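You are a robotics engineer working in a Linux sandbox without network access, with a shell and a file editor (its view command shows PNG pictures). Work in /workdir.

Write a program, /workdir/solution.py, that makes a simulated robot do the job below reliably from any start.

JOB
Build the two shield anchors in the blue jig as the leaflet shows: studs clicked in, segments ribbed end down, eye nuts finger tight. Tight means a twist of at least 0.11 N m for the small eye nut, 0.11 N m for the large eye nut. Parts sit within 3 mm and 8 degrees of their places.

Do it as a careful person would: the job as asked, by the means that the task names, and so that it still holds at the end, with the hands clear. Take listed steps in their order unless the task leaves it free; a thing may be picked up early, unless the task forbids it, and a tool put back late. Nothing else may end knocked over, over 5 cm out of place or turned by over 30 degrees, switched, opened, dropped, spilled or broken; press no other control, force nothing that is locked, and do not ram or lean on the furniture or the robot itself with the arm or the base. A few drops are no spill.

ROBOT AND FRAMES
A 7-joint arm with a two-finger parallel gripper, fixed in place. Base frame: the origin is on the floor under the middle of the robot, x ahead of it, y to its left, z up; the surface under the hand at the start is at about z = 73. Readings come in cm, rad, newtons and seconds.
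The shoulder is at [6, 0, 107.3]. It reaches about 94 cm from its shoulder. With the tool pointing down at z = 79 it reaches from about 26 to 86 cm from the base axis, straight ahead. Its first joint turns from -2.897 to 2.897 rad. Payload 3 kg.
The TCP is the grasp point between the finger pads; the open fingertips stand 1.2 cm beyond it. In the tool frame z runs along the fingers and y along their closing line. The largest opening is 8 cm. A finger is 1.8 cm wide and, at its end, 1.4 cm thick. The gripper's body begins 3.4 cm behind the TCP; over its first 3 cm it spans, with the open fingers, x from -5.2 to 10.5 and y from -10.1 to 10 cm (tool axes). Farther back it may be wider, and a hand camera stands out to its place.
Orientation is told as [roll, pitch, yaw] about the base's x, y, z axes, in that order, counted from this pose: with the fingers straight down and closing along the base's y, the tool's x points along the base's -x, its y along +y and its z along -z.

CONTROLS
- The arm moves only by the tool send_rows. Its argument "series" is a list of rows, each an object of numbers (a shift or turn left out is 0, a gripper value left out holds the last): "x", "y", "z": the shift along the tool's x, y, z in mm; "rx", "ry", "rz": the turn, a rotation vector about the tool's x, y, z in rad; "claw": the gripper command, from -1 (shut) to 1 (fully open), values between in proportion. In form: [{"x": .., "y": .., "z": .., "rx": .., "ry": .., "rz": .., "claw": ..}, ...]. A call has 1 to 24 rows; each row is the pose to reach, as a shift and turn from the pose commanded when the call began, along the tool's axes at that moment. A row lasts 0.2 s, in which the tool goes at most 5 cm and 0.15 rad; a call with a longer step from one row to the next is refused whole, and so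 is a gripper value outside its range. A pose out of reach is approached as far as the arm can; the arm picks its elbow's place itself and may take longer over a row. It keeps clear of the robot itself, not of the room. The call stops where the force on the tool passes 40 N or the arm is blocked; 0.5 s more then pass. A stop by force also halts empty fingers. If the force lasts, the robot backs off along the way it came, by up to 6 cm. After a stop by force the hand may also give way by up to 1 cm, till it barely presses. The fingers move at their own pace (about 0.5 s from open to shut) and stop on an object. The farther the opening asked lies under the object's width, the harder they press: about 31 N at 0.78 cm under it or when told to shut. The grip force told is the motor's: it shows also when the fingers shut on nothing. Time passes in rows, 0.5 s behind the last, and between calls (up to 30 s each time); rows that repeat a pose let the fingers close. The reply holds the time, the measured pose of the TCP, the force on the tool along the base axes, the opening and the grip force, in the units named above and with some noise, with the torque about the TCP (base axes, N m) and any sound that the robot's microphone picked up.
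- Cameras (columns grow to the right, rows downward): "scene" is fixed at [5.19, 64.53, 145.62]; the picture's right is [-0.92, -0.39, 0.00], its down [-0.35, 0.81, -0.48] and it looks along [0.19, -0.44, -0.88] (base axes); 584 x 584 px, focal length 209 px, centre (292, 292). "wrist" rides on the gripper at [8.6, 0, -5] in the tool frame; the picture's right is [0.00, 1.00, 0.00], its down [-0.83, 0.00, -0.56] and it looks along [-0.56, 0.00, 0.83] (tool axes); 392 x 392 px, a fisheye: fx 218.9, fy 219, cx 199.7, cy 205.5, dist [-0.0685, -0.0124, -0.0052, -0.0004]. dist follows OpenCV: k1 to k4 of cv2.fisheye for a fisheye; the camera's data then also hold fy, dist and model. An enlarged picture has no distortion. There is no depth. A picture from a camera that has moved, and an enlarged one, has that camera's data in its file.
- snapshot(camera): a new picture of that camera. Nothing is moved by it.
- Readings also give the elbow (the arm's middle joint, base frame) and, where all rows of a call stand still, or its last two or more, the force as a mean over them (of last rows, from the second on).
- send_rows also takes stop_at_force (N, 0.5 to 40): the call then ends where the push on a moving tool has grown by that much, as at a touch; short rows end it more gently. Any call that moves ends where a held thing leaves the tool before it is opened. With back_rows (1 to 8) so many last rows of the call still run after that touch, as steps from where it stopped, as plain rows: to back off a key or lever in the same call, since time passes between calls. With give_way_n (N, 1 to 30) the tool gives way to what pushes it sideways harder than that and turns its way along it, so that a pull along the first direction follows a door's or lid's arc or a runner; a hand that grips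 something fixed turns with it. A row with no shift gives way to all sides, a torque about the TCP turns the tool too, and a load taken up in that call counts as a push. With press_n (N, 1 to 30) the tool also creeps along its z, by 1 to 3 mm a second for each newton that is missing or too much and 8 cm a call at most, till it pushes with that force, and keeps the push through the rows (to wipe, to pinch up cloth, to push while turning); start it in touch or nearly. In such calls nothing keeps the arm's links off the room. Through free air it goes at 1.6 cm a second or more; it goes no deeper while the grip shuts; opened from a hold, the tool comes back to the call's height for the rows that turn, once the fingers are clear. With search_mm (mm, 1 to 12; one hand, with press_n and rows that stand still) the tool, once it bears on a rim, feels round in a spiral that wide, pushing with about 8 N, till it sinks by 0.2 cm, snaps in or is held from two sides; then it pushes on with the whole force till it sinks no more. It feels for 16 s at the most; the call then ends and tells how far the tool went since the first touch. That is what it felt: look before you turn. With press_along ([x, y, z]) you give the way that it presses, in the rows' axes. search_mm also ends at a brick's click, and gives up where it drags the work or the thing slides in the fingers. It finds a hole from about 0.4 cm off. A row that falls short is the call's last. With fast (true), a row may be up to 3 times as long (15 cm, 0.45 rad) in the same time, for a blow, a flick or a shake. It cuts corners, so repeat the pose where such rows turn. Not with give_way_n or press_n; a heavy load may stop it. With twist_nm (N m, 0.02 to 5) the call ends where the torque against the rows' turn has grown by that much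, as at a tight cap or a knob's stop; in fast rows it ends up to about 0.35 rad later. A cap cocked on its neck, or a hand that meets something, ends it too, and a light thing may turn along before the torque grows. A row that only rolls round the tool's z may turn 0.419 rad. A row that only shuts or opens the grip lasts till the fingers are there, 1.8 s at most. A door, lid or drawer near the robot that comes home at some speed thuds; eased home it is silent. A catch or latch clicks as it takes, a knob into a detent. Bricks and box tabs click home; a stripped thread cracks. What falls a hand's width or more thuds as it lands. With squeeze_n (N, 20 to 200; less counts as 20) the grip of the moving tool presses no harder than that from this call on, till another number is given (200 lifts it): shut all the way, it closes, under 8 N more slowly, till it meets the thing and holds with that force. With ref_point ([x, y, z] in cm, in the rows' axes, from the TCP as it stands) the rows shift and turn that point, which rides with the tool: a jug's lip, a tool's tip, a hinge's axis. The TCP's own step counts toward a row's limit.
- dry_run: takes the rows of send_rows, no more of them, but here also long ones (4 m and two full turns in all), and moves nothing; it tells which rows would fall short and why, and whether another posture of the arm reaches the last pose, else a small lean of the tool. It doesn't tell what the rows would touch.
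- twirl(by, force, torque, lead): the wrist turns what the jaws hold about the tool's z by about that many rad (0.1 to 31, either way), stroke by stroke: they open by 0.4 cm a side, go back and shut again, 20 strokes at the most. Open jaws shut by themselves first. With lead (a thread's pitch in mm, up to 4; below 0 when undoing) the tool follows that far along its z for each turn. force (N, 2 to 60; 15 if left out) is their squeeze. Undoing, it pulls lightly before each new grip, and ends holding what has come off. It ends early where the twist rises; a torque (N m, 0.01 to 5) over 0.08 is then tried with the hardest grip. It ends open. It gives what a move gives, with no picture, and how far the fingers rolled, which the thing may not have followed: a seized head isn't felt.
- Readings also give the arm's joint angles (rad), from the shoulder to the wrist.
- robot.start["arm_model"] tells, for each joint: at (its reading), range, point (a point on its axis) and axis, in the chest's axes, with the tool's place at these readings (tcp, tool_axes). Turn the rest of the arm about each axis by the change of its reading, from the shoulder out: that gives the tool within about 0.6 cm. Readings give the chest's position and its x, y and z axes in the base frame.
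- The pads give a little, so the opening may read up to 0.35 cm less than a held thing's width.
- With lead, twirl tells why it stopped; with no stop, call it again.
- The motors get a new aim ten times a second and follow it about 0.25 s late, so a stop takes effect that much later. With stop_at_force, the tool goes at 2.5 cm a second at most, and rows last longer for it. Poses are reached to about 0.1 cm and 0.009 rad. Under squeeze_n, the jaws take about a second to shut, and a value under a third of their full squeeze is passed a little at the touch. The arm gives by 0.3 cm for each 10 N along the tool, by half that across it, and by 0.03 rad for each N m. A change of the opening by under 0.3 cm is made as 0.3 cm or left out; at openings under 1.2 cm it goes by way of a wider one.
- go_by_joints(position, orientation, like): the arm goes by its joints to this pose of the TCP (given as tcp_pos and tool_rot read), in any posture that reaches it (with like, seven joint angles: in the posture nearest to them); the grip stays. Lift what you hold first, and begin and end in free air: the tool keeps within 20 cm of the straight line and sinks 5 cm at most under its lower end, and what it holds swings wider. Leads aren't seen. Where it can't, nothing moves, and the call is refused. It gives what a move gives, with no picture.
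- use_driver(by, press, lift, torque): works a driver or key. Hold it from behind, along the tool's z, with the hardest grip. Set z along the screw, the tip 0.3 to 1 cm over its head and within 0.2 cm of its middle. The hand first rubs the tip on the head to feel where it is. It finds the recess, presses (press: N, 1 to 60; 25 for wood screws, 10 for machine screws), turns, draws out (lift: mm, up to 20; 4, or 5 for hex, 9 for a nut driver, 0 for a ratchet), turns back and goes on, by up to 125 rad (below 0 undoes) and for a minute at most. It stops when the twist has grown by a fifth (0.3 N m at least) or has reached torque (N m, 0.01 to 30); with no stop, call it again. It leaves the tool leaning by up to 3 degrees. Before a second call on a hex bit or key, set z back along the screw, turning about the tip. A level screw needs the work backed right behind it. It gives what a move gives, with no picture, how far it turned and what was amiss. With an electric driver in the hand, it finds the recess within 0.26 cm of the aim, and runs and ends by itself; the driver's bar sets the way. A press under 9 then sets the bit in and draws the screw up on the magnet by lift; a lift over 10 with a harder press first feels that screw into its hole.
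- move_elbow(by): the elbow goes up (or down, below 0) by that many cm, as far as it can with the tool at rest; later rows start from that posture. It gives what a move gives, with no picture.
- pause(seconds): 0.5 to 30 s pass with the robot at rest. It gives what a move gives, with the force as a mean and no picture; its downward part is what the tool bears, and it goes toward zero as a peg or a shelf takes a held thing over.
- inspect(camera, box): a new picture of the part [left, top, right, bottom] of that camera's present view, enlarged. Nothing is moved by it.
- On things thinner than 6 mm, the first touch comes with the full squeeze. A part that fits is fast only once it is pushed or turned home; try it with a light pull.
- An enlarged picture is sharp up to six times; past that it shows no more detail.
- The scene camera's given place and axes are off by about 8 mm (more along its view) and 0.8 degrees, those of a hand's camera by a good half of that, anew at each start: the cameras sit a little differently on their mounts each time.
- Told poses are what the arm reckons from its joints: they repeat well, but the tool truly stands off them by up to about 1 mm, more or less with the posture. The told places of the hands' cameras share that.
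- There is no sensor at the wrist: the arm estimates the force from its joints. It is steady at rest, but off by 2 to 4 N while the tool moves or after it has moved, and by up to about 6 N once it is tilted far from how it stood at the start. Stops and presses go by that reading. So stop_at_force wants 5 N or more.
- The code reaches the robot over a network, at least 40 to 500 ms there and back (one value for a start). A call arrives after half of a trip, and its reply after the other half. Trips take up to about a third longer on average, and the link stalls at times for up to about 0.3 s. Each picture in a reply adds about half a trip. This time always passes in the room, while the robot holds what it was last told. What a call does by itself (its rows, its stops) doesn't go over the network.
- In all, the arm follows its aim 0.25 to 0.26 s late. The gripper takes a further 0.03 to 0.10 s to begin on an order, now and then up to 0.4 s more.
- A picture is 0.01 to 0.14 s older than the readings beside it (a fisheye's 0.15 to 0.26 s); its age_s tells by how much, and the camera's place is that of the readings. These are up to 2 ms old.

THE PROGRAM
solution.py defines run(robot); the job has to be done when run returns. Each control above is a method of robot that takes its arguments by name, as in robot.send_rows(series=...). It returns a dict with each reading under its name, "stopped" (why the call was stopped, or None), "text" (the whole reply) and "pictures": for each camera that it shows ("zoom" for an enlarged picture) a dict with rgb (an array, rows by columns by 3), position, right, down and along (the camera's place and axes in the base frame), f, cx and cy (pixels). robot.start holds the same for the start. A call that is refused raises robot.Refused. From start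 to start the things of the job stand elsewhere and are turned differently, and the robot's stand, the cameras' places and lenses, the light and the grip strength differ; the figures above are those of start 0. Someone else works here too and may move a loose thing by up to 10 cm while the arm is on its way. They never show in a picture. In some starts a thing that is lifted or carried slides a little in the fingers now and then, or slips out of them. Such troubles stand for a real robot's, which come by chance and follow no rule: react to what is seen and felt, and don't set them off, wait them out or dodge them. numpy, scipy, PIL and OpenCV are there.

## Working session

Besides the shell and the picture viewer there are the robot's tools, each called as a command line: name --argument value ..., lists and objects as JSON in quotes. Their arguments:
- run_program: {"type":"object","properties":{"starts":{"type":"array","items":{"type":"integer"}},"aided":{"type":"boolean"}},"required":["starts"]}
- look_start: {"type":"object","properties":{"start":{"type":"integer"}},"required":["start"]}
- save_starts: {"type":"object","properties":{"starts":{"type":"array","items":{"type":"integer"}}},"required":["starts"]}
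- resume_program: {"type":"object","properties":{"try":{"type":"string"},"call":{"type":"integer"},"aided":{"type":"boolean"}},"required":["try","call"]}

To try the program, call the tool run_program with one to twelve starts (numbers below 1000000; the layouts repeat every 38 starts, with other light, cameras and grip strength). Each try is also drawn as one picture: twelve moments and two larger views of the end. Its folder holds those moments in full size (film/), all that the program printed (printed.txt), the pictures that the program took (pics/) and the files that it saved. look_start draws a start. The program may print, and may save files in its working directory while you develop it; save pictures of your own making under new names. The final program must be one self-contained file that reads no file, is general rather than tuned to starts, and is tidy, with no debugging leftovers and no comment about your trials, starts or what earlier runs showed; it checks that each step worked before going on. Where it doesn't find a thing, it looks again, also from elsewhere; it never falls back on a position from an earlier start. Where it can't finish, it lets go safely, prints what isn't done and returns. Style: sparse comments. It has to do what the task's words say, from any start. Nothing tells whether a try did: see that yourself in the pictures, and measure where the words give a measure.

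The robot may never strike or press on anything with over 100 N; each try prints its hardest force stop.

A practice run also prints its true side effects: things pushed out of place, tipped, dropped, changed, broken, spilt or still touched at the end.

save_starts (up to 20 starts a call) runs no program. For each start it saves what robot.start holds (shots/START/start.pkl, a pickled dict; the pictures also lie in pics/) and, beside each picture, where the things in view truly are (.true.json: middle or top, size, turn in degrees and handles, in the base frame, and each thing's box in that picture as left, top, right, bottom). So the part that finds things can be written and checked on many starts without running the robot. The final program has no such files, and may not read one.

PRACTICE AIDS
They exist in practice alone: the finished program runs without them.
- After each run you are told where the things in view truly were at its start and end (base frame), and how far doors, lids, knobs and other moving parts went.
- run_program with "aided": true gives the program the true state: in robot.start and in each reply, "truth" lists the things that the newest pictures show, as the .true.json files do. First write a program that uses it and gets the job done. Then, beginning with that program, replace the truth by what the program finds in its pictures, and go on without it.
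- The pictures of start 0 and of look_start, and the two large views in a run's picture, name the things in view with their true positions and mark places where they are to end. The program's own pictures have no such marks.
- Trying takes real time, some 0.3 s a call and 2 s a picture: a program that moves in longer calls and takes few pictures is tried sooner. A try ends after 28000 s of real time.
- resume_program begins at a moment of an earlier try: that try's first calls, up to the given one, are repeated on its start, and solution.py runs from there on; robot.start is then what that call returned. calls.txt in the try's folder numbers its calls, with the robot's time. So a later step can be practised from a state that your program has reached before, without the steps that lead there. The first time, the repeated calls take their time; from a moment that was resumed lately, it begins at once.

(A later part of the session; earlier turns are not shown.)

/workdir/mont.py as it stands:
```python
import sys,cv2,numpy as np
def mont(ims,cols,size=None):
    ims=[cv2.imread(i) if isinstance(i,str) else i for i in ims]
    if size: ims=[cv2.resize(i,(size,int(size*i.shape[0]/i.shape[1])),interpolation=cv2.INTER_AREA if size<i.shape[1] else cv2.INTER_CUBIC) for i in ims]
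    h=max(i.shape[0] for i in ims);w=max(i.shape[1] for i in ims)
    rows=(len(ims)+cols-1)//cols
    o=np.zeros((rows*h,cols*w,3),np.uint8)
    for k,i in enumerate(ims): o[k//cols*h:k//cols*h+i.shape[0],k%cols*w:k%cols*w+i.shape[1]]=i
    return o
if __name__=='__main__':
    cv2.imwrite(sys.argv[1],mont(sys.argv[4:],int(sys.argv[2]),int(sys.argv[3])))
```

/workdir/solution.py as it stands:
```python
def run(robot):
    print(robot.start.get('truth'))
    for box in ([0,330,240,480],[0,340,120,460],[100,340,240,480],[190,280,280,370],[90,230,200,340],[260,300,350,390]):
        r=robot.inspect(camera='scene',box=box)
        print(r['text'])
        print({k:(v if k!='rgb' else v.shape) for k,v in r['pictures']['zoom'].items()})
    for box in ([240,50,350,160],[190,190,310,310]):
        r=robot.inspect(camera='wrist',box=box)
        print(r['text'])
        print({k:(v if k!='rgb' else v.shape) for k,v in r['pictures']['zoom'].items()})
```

View /workdir/tmp/a.png

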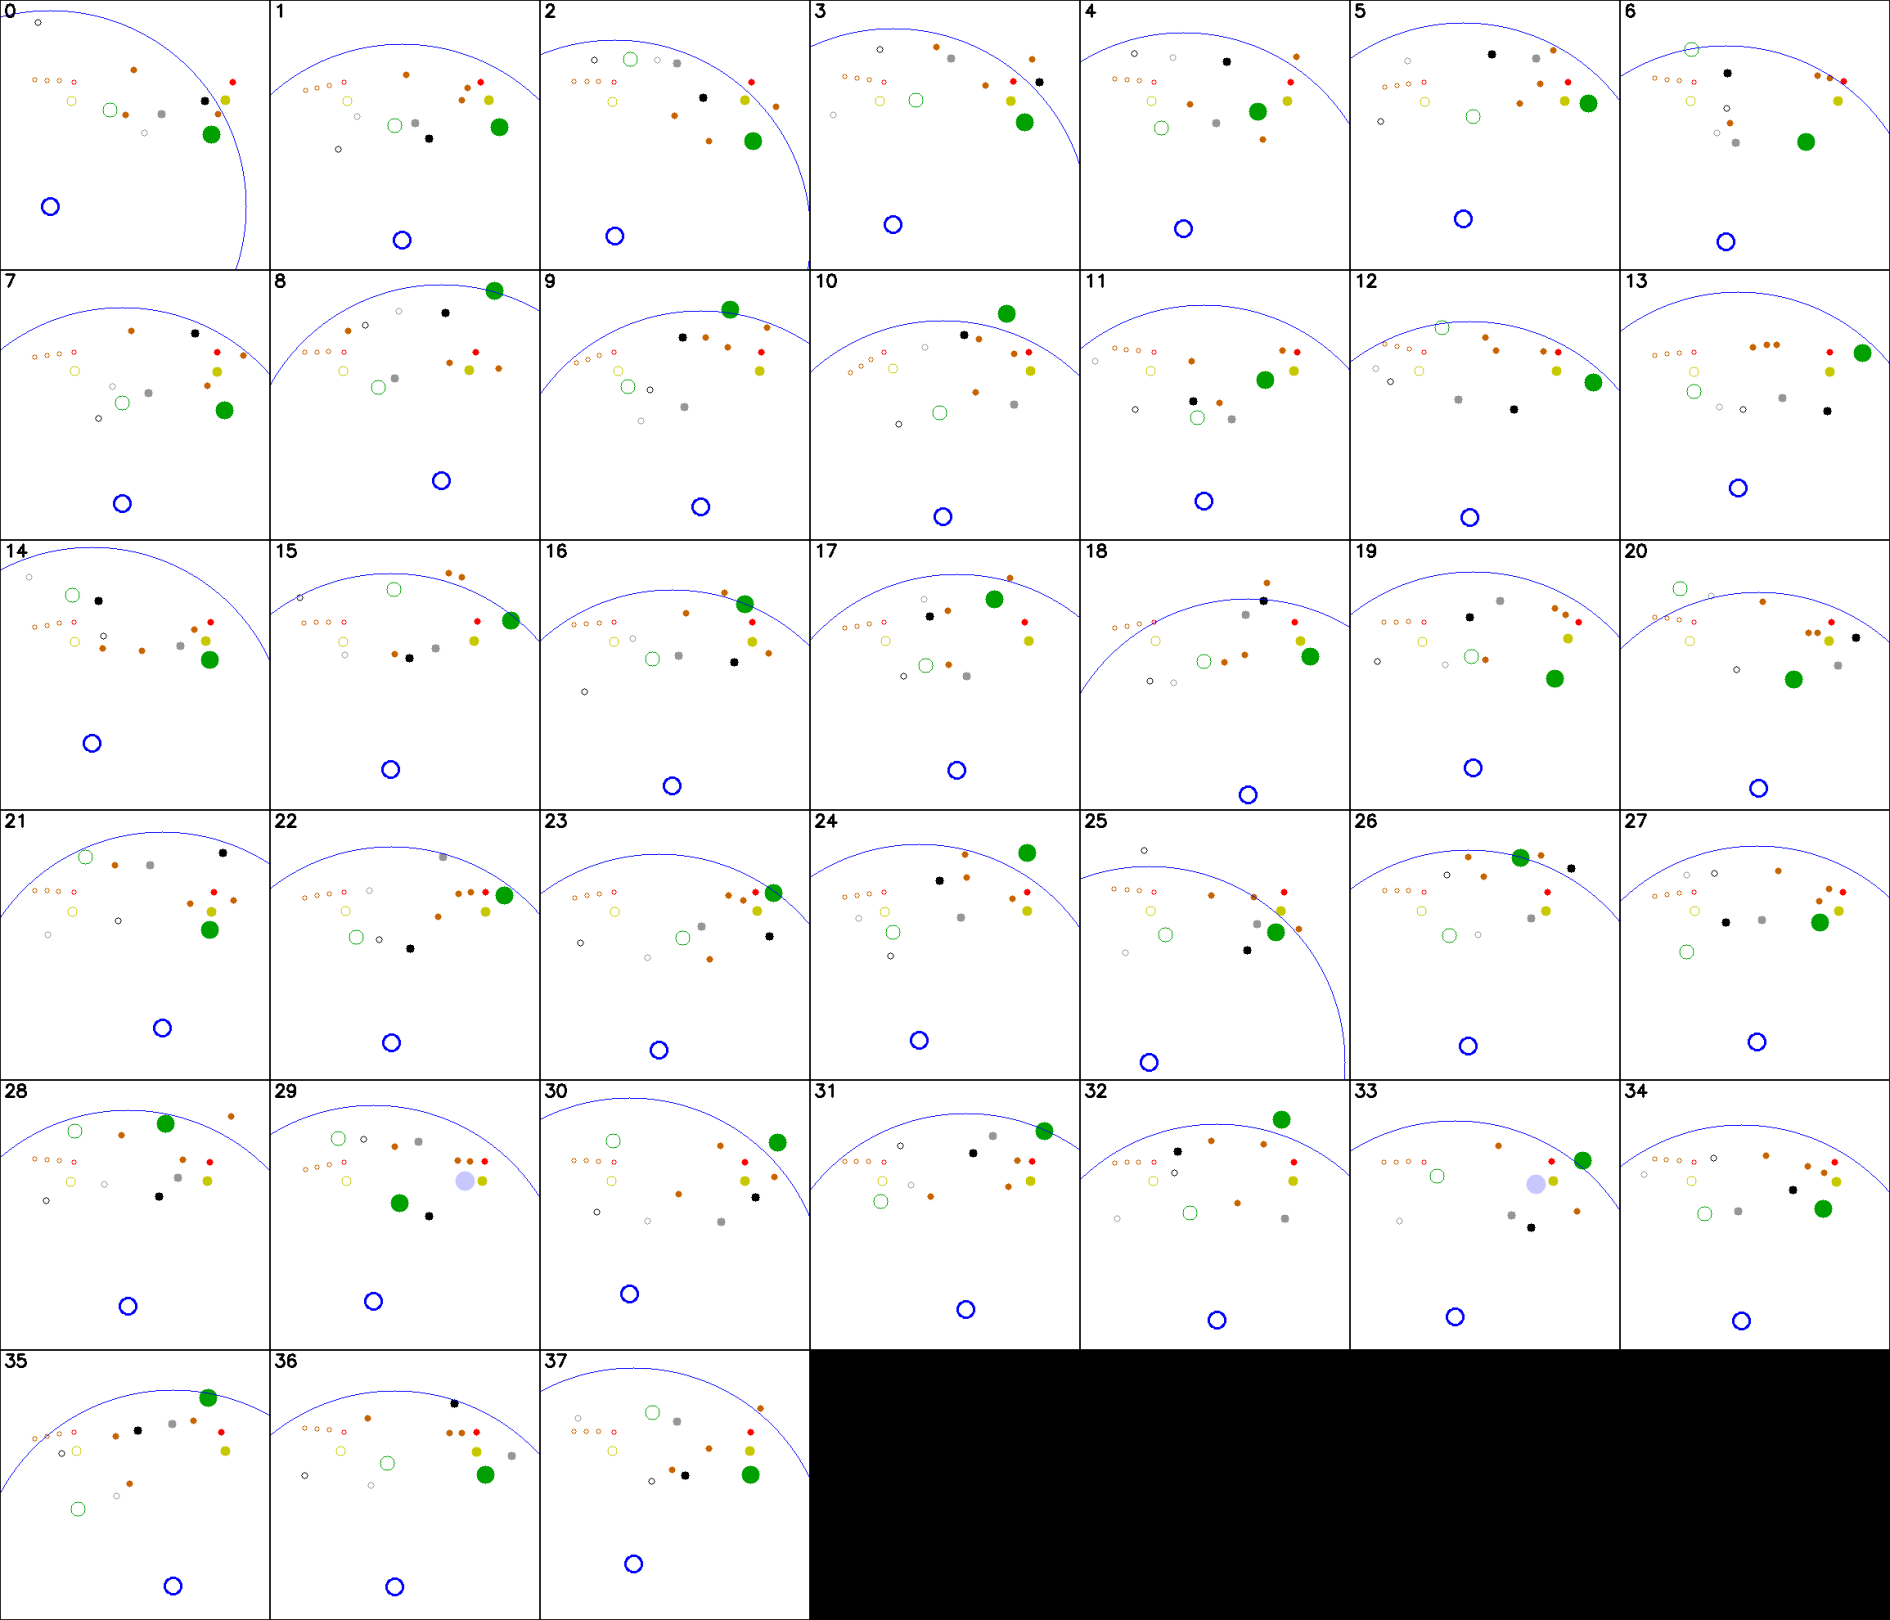

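```bash
cd /workdir; mkdir -p src; cat > src/xlib.py <<'E'
import numpy as np, cv2, pickle, time, os
from scipy.spatial.transform import Rotation as Rot
R0=np.diag([-1.,1,-1])
CAM_P=np.array([8.6,0,-5.]); _a=np.arcsin(.5629)
CAM_R=np.array([[0,1,0],[-np.cos(_a),0,-np.sin(_a)],[-np.sin(_a),0,np.cos(_a)]]).T
def rot(v): return Rot.from_rotvec(v).as_matrix()
def Rz(a): return rot([0,0,a])
def Ry(a): return rot([0,a,0])
def Rx(a): return rot([a,0,0])
def toolR(yaw,lean=0,roll=0): return Rz(yaw)@Ry(-lean)@Rx(roll)@R0
D=np.pi/180
class Arm:
    def __init__(s,robot):
        s.r=robot; s.last=robot.start; s.sync(); s.cam=robot.start.get('pictures',{}).get('wrist')
    def meas(s):
        return np.array(s.last['tcp_pos']),Rot.from_euler('xyz',s.last['tool_rot']).as_matrix()@R0
    def sync(s): s.p,s.R=s.meas()
    def rows(s,p,R,step=4.,astep=.14,claw=None):
        d=s.R.T@(np.array(p)-s.p)*10; w=Rot.from_matrix(s.R.T@R).as_rotvec()
        n=int(max(1,np.ceil(np.linalg.norm(d)/10/step),np.ceil(np.linalg.norm(w)/astep)))
        return d,w,n
    def move(s,p,R=None,step=4.,astep=.14,claw=None,hold=0,**kw):
        R=s.R if R is None else R
        while True:
            d,w,n=s.rows(p,R,step,astep); m=min(n,24-hold)
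            ser=[]
            for k in list(range(1,m+1))+[m]*hold:
                row=dict(zip(('x','y','z','rx','ry','rz'),map(float,np.r_[d,w]*k/n)))
                if claw is not None: row['claw']=claw
                ser.append(row)
            s.last=s.r.send_rows(series=ser,**kw)
            if s.last['stopped'] or 'press_n' in kw or 'give_way_n' in kw:
                s.sync(); return s.last
            s.p=s.p+s.R@d/10*m/n; s.R=s.R@rot(w*m/n)
            if m==n: return s.last
    def grip(s,w,**kw):
        s.last=s.r.send_rows(series=[{'claw':float(np.clip(w/4-1,-1,1))}],**kw); return s.last
    def look(s,target,dist,yaw,lean,size,save=None):
        R=toolR(yaw,lean); Rc=R@CAM_R
        p=np.array(target)-Rc[:,2]*dist-R@CAM_P
        s.move(p,R,hold=1)
        if s.last['stopped'] or np.linalg.norm(s.meas()[0]-p)>.3: print('SHORT',s.last['text']); s.sync()
        return s.zoom(target,size)
    def zoom(s,target,size):
        p,R=s.meas(); v=(R@CAM_R).T@(np.array(target)-p-R@CAM_P); d=np.linalg.norm(v)
        th=np.arccos(v[2]/d); u=v[:2]/max(1e-9,np.linalg.norm(v[:2]))*219*th*(1-.0685*th*th)+[199.7,205.5]
        h=max(size/2/d*219,20)
        r=s.r.inspect(camera='wrist',box=[float(u[0]-h),float(u[1]-h),float(u[0]+h),float(u[1]+h)])
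        return r
E
cat > src/x1.py <<'E'
def run(robot):
    t0=time.time()
    a=Arm(robot)
    print(os.getcwd(),os.listdir('.'),os.cpu_count())
    r=a.move([36,36,105],toolR(80*D)); print(r['text'],r.keys(),list(r['pictures']),time.time()-t0)
    r=robot.snapshot(camera='wrist'); print(r['text'],r.keys(),[t['name'] for t in r['truth']],time.time()-t0)
    for tg in ([30.5,47.5,77],[44,47.5,77]):
        for lean in (-34,-5,25):
            r=a.look(tg,20,80*D,lean*D,7)
            print(r['text'],r['truth'],time.time()-t0)
    a.move([36,42,103],toolR(80*D,30*D))
    r=robot.snapshot(camera='wrist');print(r['truth'])
    print(robot.dry_run(series=[{'z':700}]))
E
cat src/xlib.py src/x1.py > solution.py
```

```text
(no output)
```

run_program --starts '[0]' --aided true

```text
start 0: the program ran to its end; ended at 19 s after 17 calls; force stops 0; side effects: none; picture: runs/004_start0/film.png
truly, at the start (base frame, cm): small shield segment middle [-1.1, 51.7, 77.6], turned -2.0 degrees; small shield segment middle [3.9, 51.5, 77.6], turned -2.0 degrees; small shield segment middle [8.9, 51.3, 77.6], turned -2.0 degrees; small spring band middle [0.1, 75.1, 73.5], turned -161.0 degrees; small shield ferrule middle [44.0, 30.5, 73.6], turned 108.0 degrees; small shield washer middle [14.1, 43.0, 74.8], turned -2.0 degrees; large shield segment middle [36.1, 37.6, 77.3], turned 93.0 degrees; large shield segment middle [39.2, 56.2, 77.3], turned -148.0 degrees; large shield segment middle [73.7, 38.4, 78.2], turned 94.0 degrees; large spring band middle [68.6, 43.5, 74.4], turned -138.0 degrees; large shield ferrule middle [51.0, 38.1, 73.6], turned 33.0 degrees; large shield washer middle [76.8, 44.1, 74.8], turned -16.0 degrees; small cone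 stud middle [14.9, 51.0, 79.3], turned -2.0 degrees; small eye nut middle [29.7, 39.6, 74.2], turned 97.0 degrees; large cone stud middle [79.6, 51.6, 80.1], turned -16.0 degrees; large eye nut middle [71.2, 29.9, 74.7], turned -17.0 degrees
truly, at the end (base frame, cm): small shield segment middle [-1.1, 51.7, 77.6], turned -2.0 degrees; small shield segment middle [3.9, 51.5, 77.6], turned -2.0 degrees; small shield segment middle [8.9, 51.3, 77.6], turned -2.0 degrees; small spring band middle [0.1, 75.1, 73.5], turned -161.0 degrees; small shield ferrule middle [44.0, 30.5, 73.6], turned 108.0 degrees; small shield washer middle [14.1, 43.0, 74.8], turned -2.0 degrees; large shield segment middle [36.1, 37.6, 77.3], turned 93.0 degrees; large shield segment middle [39.2, 56.2, 77.3], turned -148.0 degrees; large shield segment middle [73.7, 38.4, 78.2], turned 94.0 degrees; large spring band middle [68.6, 43.5, 74.4], turned -138.0 degrees; large shield ferrule middle [51.0, 38.1, 73.6], turned 33.0 degrees; large shield washer middle [76.8, 44.1, 74.8], turned -16.0 degrees; small cone stud middle [14.9, 51.0, 79.3], turned -2.0 degrees; small eye nut middle [29.7, 39.6, 74.2], turned 97.0 degrees; large cone stud middle [79.6, 51.6, 80.1], turned -16.0 degrees; large eye nut middle [71.2, 29.9, 74.7], turned -17.0 degrees
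by 14.6 cm and 0.0 rad; no clear posture reaches the last pose from here)', 'would fall short': 'row 1 (row 1: joint 2 at its end (1 is at the shoulder); short by 14.6 cm and 0.0 rad; no clear posture reaches the last pose from here)', 'truth': [{'name': 'small shield segment', 'centre': [-1.1, 51.7, 77.6], 'size': [2.6, 1.0, 7.4], 'yaw': -2.0, 'tilt': 0, 'foot_top_z': [73.9, 81.3]}, {'name': 'small shield segment', 'centre': [3.9, 51.5, 77.6], 'size': [2.6, 1.0, 7.4], 'yaw': -2.0, 'tilt': 0, 'foot_top_z': [73.9, 81.3]}, {'name': 'small shield segment', 'centre': [8.9, 51.3, 77.6], 'size': [2.6, 1.0, 7.4], 'yaw': -2.0, 'tilt': 0, 'foot_top_z': [73.9, 81.3]}, {'name': 'small spring band', 'centre': [0.1, 75.1, 73.5], 'size': [3.3, 3.3, 1.0], 'yaw': -161.0, 'tilt': 0, 'foot_top_z': [73.0, 74.0]}, {'name': 'small shield ferrule', 'centre': [44.0, 30.5, 73.6], 'size': [3.2, 3.2, 1.2], 'yaw': 108.0, 'tilt': 0, 'foot_top_z': [73.0, 74.2]}, {'name': 'small shield washer', 'centre': [14.1, 43.0, 74.8], 'size': [4.0, 4.0, 0.3], 'yaw': -2.0, 'tilt': 0, 'foot_top_z': [74.7, 75.0]}, {'name': 'large shield segment', 'centre': [36.1, 37.6, 77.3], 'size': [3.1, 1.2, 8.6], 'yaw': 93.0, 'tilt': 0, 'foot_top_z': [73.0, 81.6]}, {'name': 'large shield segment', 'centre': [39.2, 56.2, 77.3], 'size': [3.1, 1.2, 8.6], 'yaw': -148.0, 'tilt': 0, 'foot_top_z': [73.0, 81.6]}, {'name': 'large shield segment', 'centre': [73.7, 38.4, 78.2], 'size': [3.1, 1.2, 8.6], 'yaw': 94.0, 'tilt': 0, 'foot_top_z': [73.9, 82.5]}, {'name': 'large spring band', 'centre': [68.6, 43.5, 74.4], 'size': [3.9, 3.9, 1.0], 'yaw': -138.0, 'tilt': 0, 'foot_top_z': [73.9, 74.9]}, {'name': 'large shield ferrule', 'centre': [51.0, 38.1, 73.6], 'size': [3.8, 3.8, 1.2], 'yaw': 33.0, 'tilt': 0, 'foot_top_z': [73.0, 74.2]}, {'name':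 'large shield washer', 'centre': [76.8, 44.1, 74.8], 'size': [4.6, 4.6, 0.3], 'yaw': -16.0, 'tilt': 0, 'foot_top_z': [74.7, 75.0]}, {'name': 'small cone stud', 'centre': [14.9, 51.0, 79.3], 'size': [2.4, 2.4, 10.8], 'yaw': -2.0, 'tilt': 0, 'foot_top_z': [73.9, 84.7]}, {'name': 'small eye nut', 'centre': [29.7, 39.6, 74.2], 'size': [6.3, 3.5, 6.0], 'yaw': 97.0, 'tilt': 106, 'foot_top_z': [71.7, 76.8]}, {'name': 'large cone stud', 'centre': [79.6, 51.6, 80.1], 'size': [3.0, 3.0, 12.3], 'yaw': -16.0, 'tilt': 0, 'foot_top_z': [73.9, 86.2]}, {'name': 'large eye nut', 'centre': [71.2, 29.9, 74.7], 'size': [7.8, 4.4, 7.5], 'yaw': -17.0, 'tilt': 110, 'foot_top_z': [71.3, 78.1]}], 'pictures': {}}
```

```bash
cd /workdir; sed -E "s/\[\{'name.*\}\]/TRUTH/" runs/004_start0/printed.txt | cut -c1-500; grep -o "'name': '[a-z ]*'" runs/004_start0/printed.txt | sort | uniq -c; ls runs/004_start0/pics/*.png; python3 mont.py tmp/a.png 4 392 $(ls runs/004_start0/pics/*.png | tail -n +3)
```

```text
/workdir/runs/004_start0 ['.link', 'solution.py', 'printed.txt', 'pics'] 2
t: 2.6
tcp_pos: [36.01, 36.06, 104.99]
tool_rot: [0.002, 0.003, 1.398]
wrist_force: [0.0, -0.9, -1.1]
moment: [0.29, -0.16, 0.19]
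gripper_width: 8.01
grip_force: 0.1
joint angles: [0.874, -0.208, 0.002, 2.361, 0.0, 0.991, -0.522]
elbow: [7.0, 1.19, 139.91]
joints allow a turn about the tool's z of: [2.618, -3.142]
chest position: [0.01, 0.01, 107.31]
chest axes: [[1.0, 0.0, 0.0], [0.0, 1.0, 0.0], [0.0, 0.0, 1.0]] dict_keys(['stopped', 'text', 't', 'tcp_pos', 'tool_rot', 'wrist_force', 'moment', 'gripper_width', 'grip_force', 'joint angles', 'elbow', "joints allow a turn about the tool's z of", 'chest position', 'chest axes', 'truth', 'pictures']) [] 1.0455336570739746
taken dict_keys(['stopped', 'text', 'taken', 'truth', 'pictures']) ['small shield segment', 'small shield segment', 'small shield segment', 'small spring band', 'small shield ferrule', 'small shield washer', 'large shield segment', 'large shield segment', 'large shield segment', 'large spring band', 'large shield ferrule', 'large shield washer', 'small cone stud', 'small eye nut', 'large cone stud', 'large eye nut'] 1.7238264083862305
4.99 times; it has an f, cx and cy of its own TRUTH 3.2470295429229736
5.00 times; it has an f, cx and cy of its own TRUTH 4.4616782665252686
5.00 times; it has an f, cx and cy of its own TRUTH 5.7861621379852295
5.00 times; it has an f, cx and cy of its own TRUTH 7.770793437957764
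5.00 times; it has an f, cx and cy of its own TRUTH 9.03410816192627
5.01 times; it has an f, cx and cy of its own TRUTH 10.221639633178711
TRUTH
{'stopped': None, 'text': 'would fall short: row 1 (row 1: joint 2 at its end (1 is at the shoulder); short by 14.6 cm and 0.0 rad; no clear posture reaches the last pose from here)', 'would fall short': 'row 1 (row 1: joint 2 at its end (1 is at the shoulder); short by 14.6 cm and 0.0 rad; no clear posture reaches the last pose from here)', 'truth': TRUTH, 'pictures': {}}
      8 'name': 'large cone stud'
      8 'name': 'large eye nut'
      8 'name': 'large shield ferrule'
     24 'name': 'large shield segment'
      8 'name': 'large shield washer'
      8 'name': 'large spring band'
      8 'name': 'small cone stud'
      8 'name': 'small eye nut'
      8 'name': 'small shield ferrule'
     24 'name': 'small shield segment'
      8 'name': 'small shield washer'
      8 'name': 'small spring band'
runs/004_start0/pics/000_scene.png
runs/004_start0/pics/000_wrist.png
runs/004_start0/pics/002_wrist.png
runs/004_start0/pics/005_zoom.png
runs/004_start0/pics/007_zoom.png
runs/004_start0/pics/009_zoom.png
runs/004_start0/pics/012_zoom.png
runs/004_start0/pics/014_zoom.png
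runs/004_start0/pics/016_zoom.png
runs/004_start0/pics/019_wrist.png
```

View /workdir/tmp/a.png

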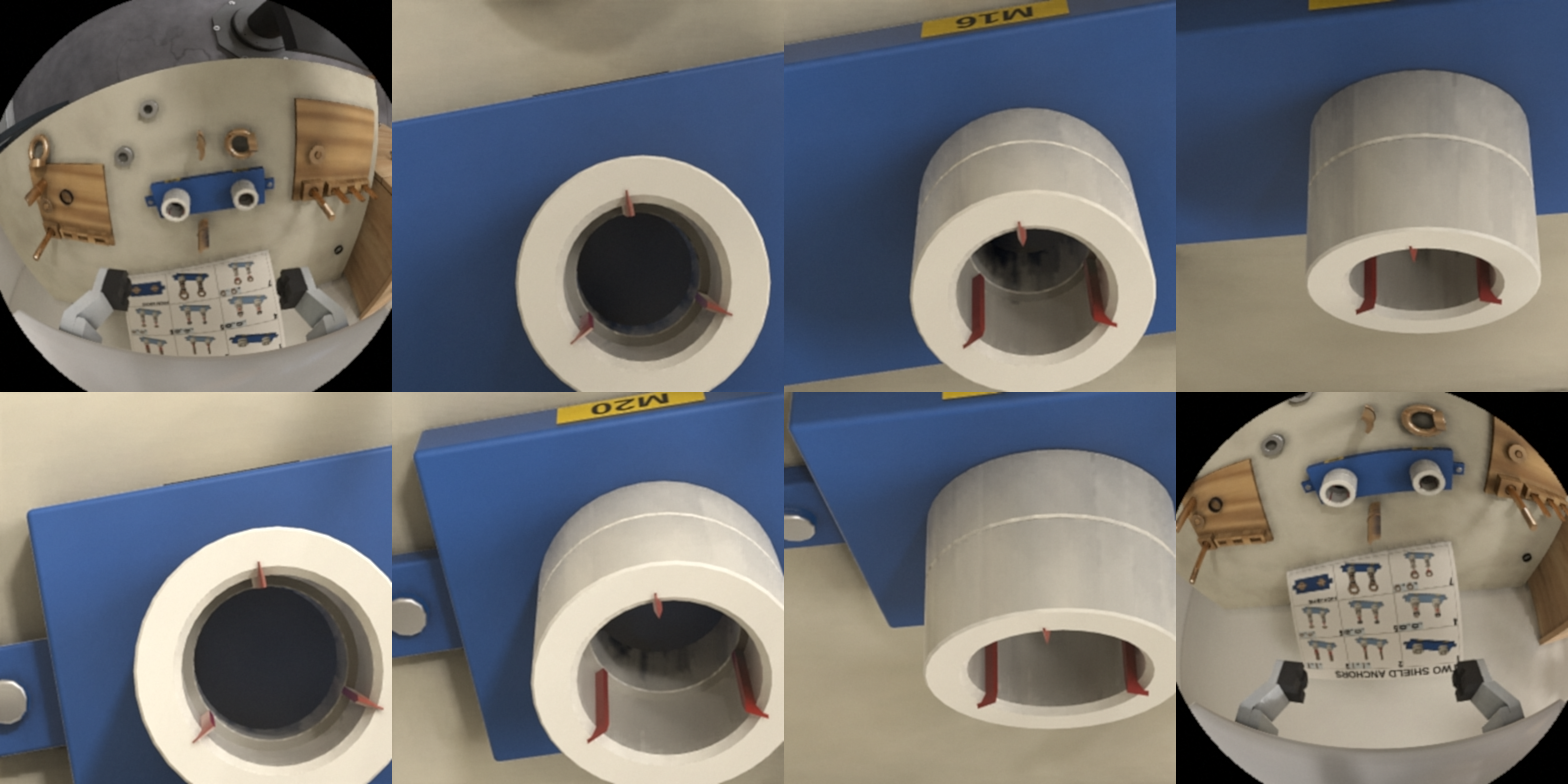

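```bash
cd /workdir; cat > src/x1.py <<'E'
def run(robot):
    a=Arm(robot); out=[]
    def keep(tag,r):
        p=dict(list(r['pictures'].values())[0]); p['tag']=tag; p['tcp']=a.meas(); p['q']=a.last['joint angles']; out.append(p)
    a.move([36,42,103],toolR(80*D,30*D),hold=1)
    for y in (150,192,234):
        for x in (112,168,226):
            keep('leaf',robot.inspect(camera='wrist',box=[x,y,x+64,y+64]))
    for w in (8,4,0):
        a.grip(w); keep('fing',robot.inspect(camera='wrist',box=[120,220,280,380])); keep('fing',robot.snapshot(camera='wrist'))
    a.grip(8)
    def views(tag,tg,size,lst,d=24):
        for yaw,lean in lst:
            keep(tag,a.look(tg,d,yaw*D,lean*D,size))
    V=[(80,-34),(80,0),(80,25),(30,10),(130,10),(170,-34),(-10,-34)]
    views('cupS',[29.9,49,77.5],8,V)
    views('cupL',[42.8,48.8,77.5],8,V)
    views('jig',[36.3,48.8,76],25,V[:5],28)
    views('nutS',[29.7,39.6,74.2],8,V)
    views('segL',[36.1,37.6,77.3],10,V)
    views('segLtop',[36.1,37.6,81.6],5,[(80,-34),(170,-34)],18)
    views('ferS',[44,30.5,73.6],6,[(40,-34),(40,0),(40,20),(-20,0)],20)
    views('ferL',[51,38.1,73.6],6,[(40,-34),(40,0),(40,20),(-20,0)],20)
    W=[(30,-25),(30,0),(30,25),(-20,10),(80,10)]
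    views('nutL',[71.2,29.9,74.7],10,W)
    views('bandL',[68.6,43.5,74.4],6,W)
    views('washL',[76.8,44.1,74.8],6,W[1:])
    views('studL',[79.6,51.6,80.1],14,W[1:])
    views('boardL',[68,46,75],30,W[1:],32)
    a.move([36,42,103],toolR(80*D))
    U=[(80,-34),(80,0),(80,25),(30,10),(120,10)]
    views('washS',[14.1,43,74.8],6,U,26)
    views('studS',[14.9,51,79.3],12,U)
    views('segS',[3.9,51.5,77.6],9,U)
    views('segStop',[3.9,51.5,81.3],5,U[:1],20)
    views('boardS',[6,45,75],30,U,32)
    pickle.dump(out,open('views.pkl','wb'))
E
cat src/xlib.py src/x1.py > solution.py
```

```text
(no output)
```

run_program --starts '[0]' --aided true

```text
start 0: the program ran to its end; ended at 243 s after 193 calls; force stops 0; side effects: none; picture: runs/005_start0/film.png
truly, at the start (base frame, cm): small shield segment middle [-1.1, 51.7, 77.6], turned -2.0 degrees; small shield segment middle [3.9, 51.5, 77.6], turned -2.0 degrees; small shield segment middle [8.9, 51.3, 77.6], turned -2.0 degrees; small spring band middle [0.1, 75.1, 73.5], turned -161.0 degrees; small shield ferrule middle [44.0, 30.5, 73.6], turned 108.0 degrees; small shield washer middle [14.1, 43.0, 74.8], turned -2.0 degrees; large shield segment middle [36.1, 37.6, 77.3], turned 93.0 degrees; large shield segment middle [39.2, 56.2, 77.3], turned -148.0 degrees; large shield segment middle [73.7, 38.4, 78.2], turned 94.0 degrees; large spring band middle [68.6, 43.5, 74.4], turned -138.0 degrees; large shield ferrule middle [51.0, 38.1, 73.6], turned 33.0 degrees; large shield washer middle [76.8, 44.1, 74.8], turned -16.0 degrees; small cone stud middle [14.9, 51.0, 79.3], turned -2.0 degrees; small eye nut middle [29.7, 39.6, 74.2], turned 97.0 degrees; large cone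 stud middle [79.6, 51.6, 80.1], turned -16.0 degrees; large eye nut middle [71.2, 29.9, 74.7], turned -17.0 degrees
truly, at the end (base frame, cm): small shield segment middle [-1.1, 51.7, 77.6], turned -2.0 degrees; small shield segment middle [3.9, 51.5, 77.6], turned -2.0 degrees; small shield segment middle [8.9, 51.3, 77.6], turned -2.0 degrees; small spring band middle [0.1, 75.1, 73.5], turned -161.0 degrees; small shield ferrule middle [44.0, 30.5, 73.6], turned 108.0 degrees; small shield washer middle [14.1, 43.0, 74.8], turned -2.0 degrees; large shield segment middle [36.1, 37.6, 77.3], turned 93.0 degrees; large shield segment middle [39.2, 56.2, 77.3], turned -148.0 degrees; large shield segment middle [73.7, 38.4, 78.2], turned 94.0 degrees; large spring band middle [68.6, 43.5, 74.4], turned -138.0 degrees; large shield ferrule middle [51.0, 38.1, 73.6], turned 33.0 degrees; large shield washer middle [76.8, 44.1, 74.8], turned -16.0 degrees; small cone stud middle [14.9, 51.0, 79.3], turned -2.0 degrees; small eye nut middle [29.7, 39.6, 74.2], turned 97.0 degrees; large cone stud middle [79.6, 51.6, 80.1], turned -16.0 degrees; large eye nut middle [71.2, 29.9, 74.7], turned -17.0 degrees
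, approached as far as the arm can: row 4 (row 4: the arm is stretched; short by 0.4 cm and 0.017 rad)
joints allow a turn about the tool's z of: [2.269, -3.316]
chest position: [-0.0, 0.02, 107.31]
chest axes: [[1.0, 0.0002, 0.0], [-0.0002, 1.0, 0.0], [0.0, 0.0, 1.0]]
SHORT t: 172.6
tcp_pos: [72.02, 52.0, 93.32]
tool_rot: [0.024, -0.236, -0.131]
wrist_force: [0.6, -2.2, 0.4]
moment: [0.3, 0.08, 0.13]
gripper_width: 8.01
grip_force: 0.1
joint angles: [0.522, 1.306, 0.702, 0.469, -0.859, 1.316, 0.979]
elbow: [31.19, 20.6, 109.5]
out of reach, approached as far as the arm can: row 6 (row 6: the arm is stretched; short by 1.0 cm and 0.105 rad)
joints allow a turn about the tool's z of: [1.047, -4.538]
chest position: [0.01, 0.02, 107.31]
chest axes: [[1.0, 0.0002, 0.0], [-0.0002, 1.0, -0.0001], [0.0, 0.0001, 1.0]]
SHORT t: 175.2
tcp_pos: [76.09, 46.76, 93.72]
tool_rot: [-0.012, -0.199, 0.916]
wrist_force: [-2.0, -1.2, -0.2]
moment: [0.64, -0.17, 0.12]
gripper_width: 8.01
grip_force: 0.1
joint angles: [0.379, 1.332, 0.829, 0.45, -0.771, 1.302, -0.213]
elbow: [33.48, 17.5, 109.4]
out of reach, approached as far as the arm can: row 8 (row 8: the arm is stretched; short by 0.5 cm and 0.07 rad)
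joints allow a turn about the tool's z of: [2.269, -3.316]
chest position: [0.01, 0.01, 107.31]
chest axes: [[1.0, -0.0001, 0.0], [0.0001, 1.0, 0.0], [0.0, 0.0, 1.0]]
SHORT t: 195.8
tcp_pos: [12.14, 32.01, 87.84]
tool_rot: [-0.005, -0.349, 1.4]
wrist_force: [0.6, -1.2, 0.0]
moment: [0.49, -0.11, 0.1]
gripper_width: 8.01
grip_force: 0.0
joint angles: [-1.478, 0.188, 2.496, 2.967, -1.511, -0.014, 1.122]
elbow: [10.89, 1.01, 139.61]
out of reach, approached as far as the arm can: row 4 (row 4: the arm can't take that pose from this posture; short by 1.5 cm and 0.087 rad)
joints allow a turn about the tool's z of: [1.047, -1.222]
chest position: [0.01, 0.02, 107.31]
chest axes: [[1.0, 0.0, 0.0], [0.0, 1.0, -0.0001], [0.0, 0.0001, 1.0]]
SHORT t: 236.6
tcp_pos: [3.68, 31.36, 93.19]
tool_rot: [0.003, -0.238, 1.393]
wrist_force: [1.2, -1.5, 0.3]
moment: [0.43, 0.06, 0.15]
gripper_width: 8.01
grip_force: 0.0
joint angles: [-0.86, 0.752, 2.264, 3.035, -1.063, 0.667, 0.97]
elbow: [22.39, -9.31, 133.99]
out of reach, approached as far as the arm can: row 3 (row 3: the arm would meet the robot's body; short by 2.1 cm and 0.087 rad)
joints allow a turn about the tool's z of: [1.047, 0.0]
chest position: [0.01, 0.01, 107.31]
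chest axes: [[1.0, 0.0, 0.0], [0.0, 1.0, 0.0], [0.0, 0.0, 1.0]]
```

```bash
cd /workdir; cat > show.py <<'E'
import pickle,sys,cv2
from mont import mont
V=pickle.load(open(sys.argv[1],'rb'))
tags=sys.argv[4:]
ims=[]
for i,v in enumerate(V):
    if v['tag'] in tags:
        im=v['rgb'][::-1,::-1,::-1].copy(); cv2.putText(im,str(i),(3,14),0,.5,(0,0,255)); ims.append(im)
cv2.imwrite('tmp/a.png',mont(ims,int(sys.argv[2]),int(sys.argv[3])))
E
python3 - <<'E'
import pickle,cv2
from mont import mont
V=pickle.load(open('runs/005_start0/views.pkl','rb'))
cv2.imwrite('tmp/b.png',mont([v['rgb'][::-1,::-1,::-1] for v in V[:9]][::-1],3,480))
E
python3 show.py runs/005_start0/views.pkl 5 392 nutS segL segLtop ferS
```

```text
(no output)
```

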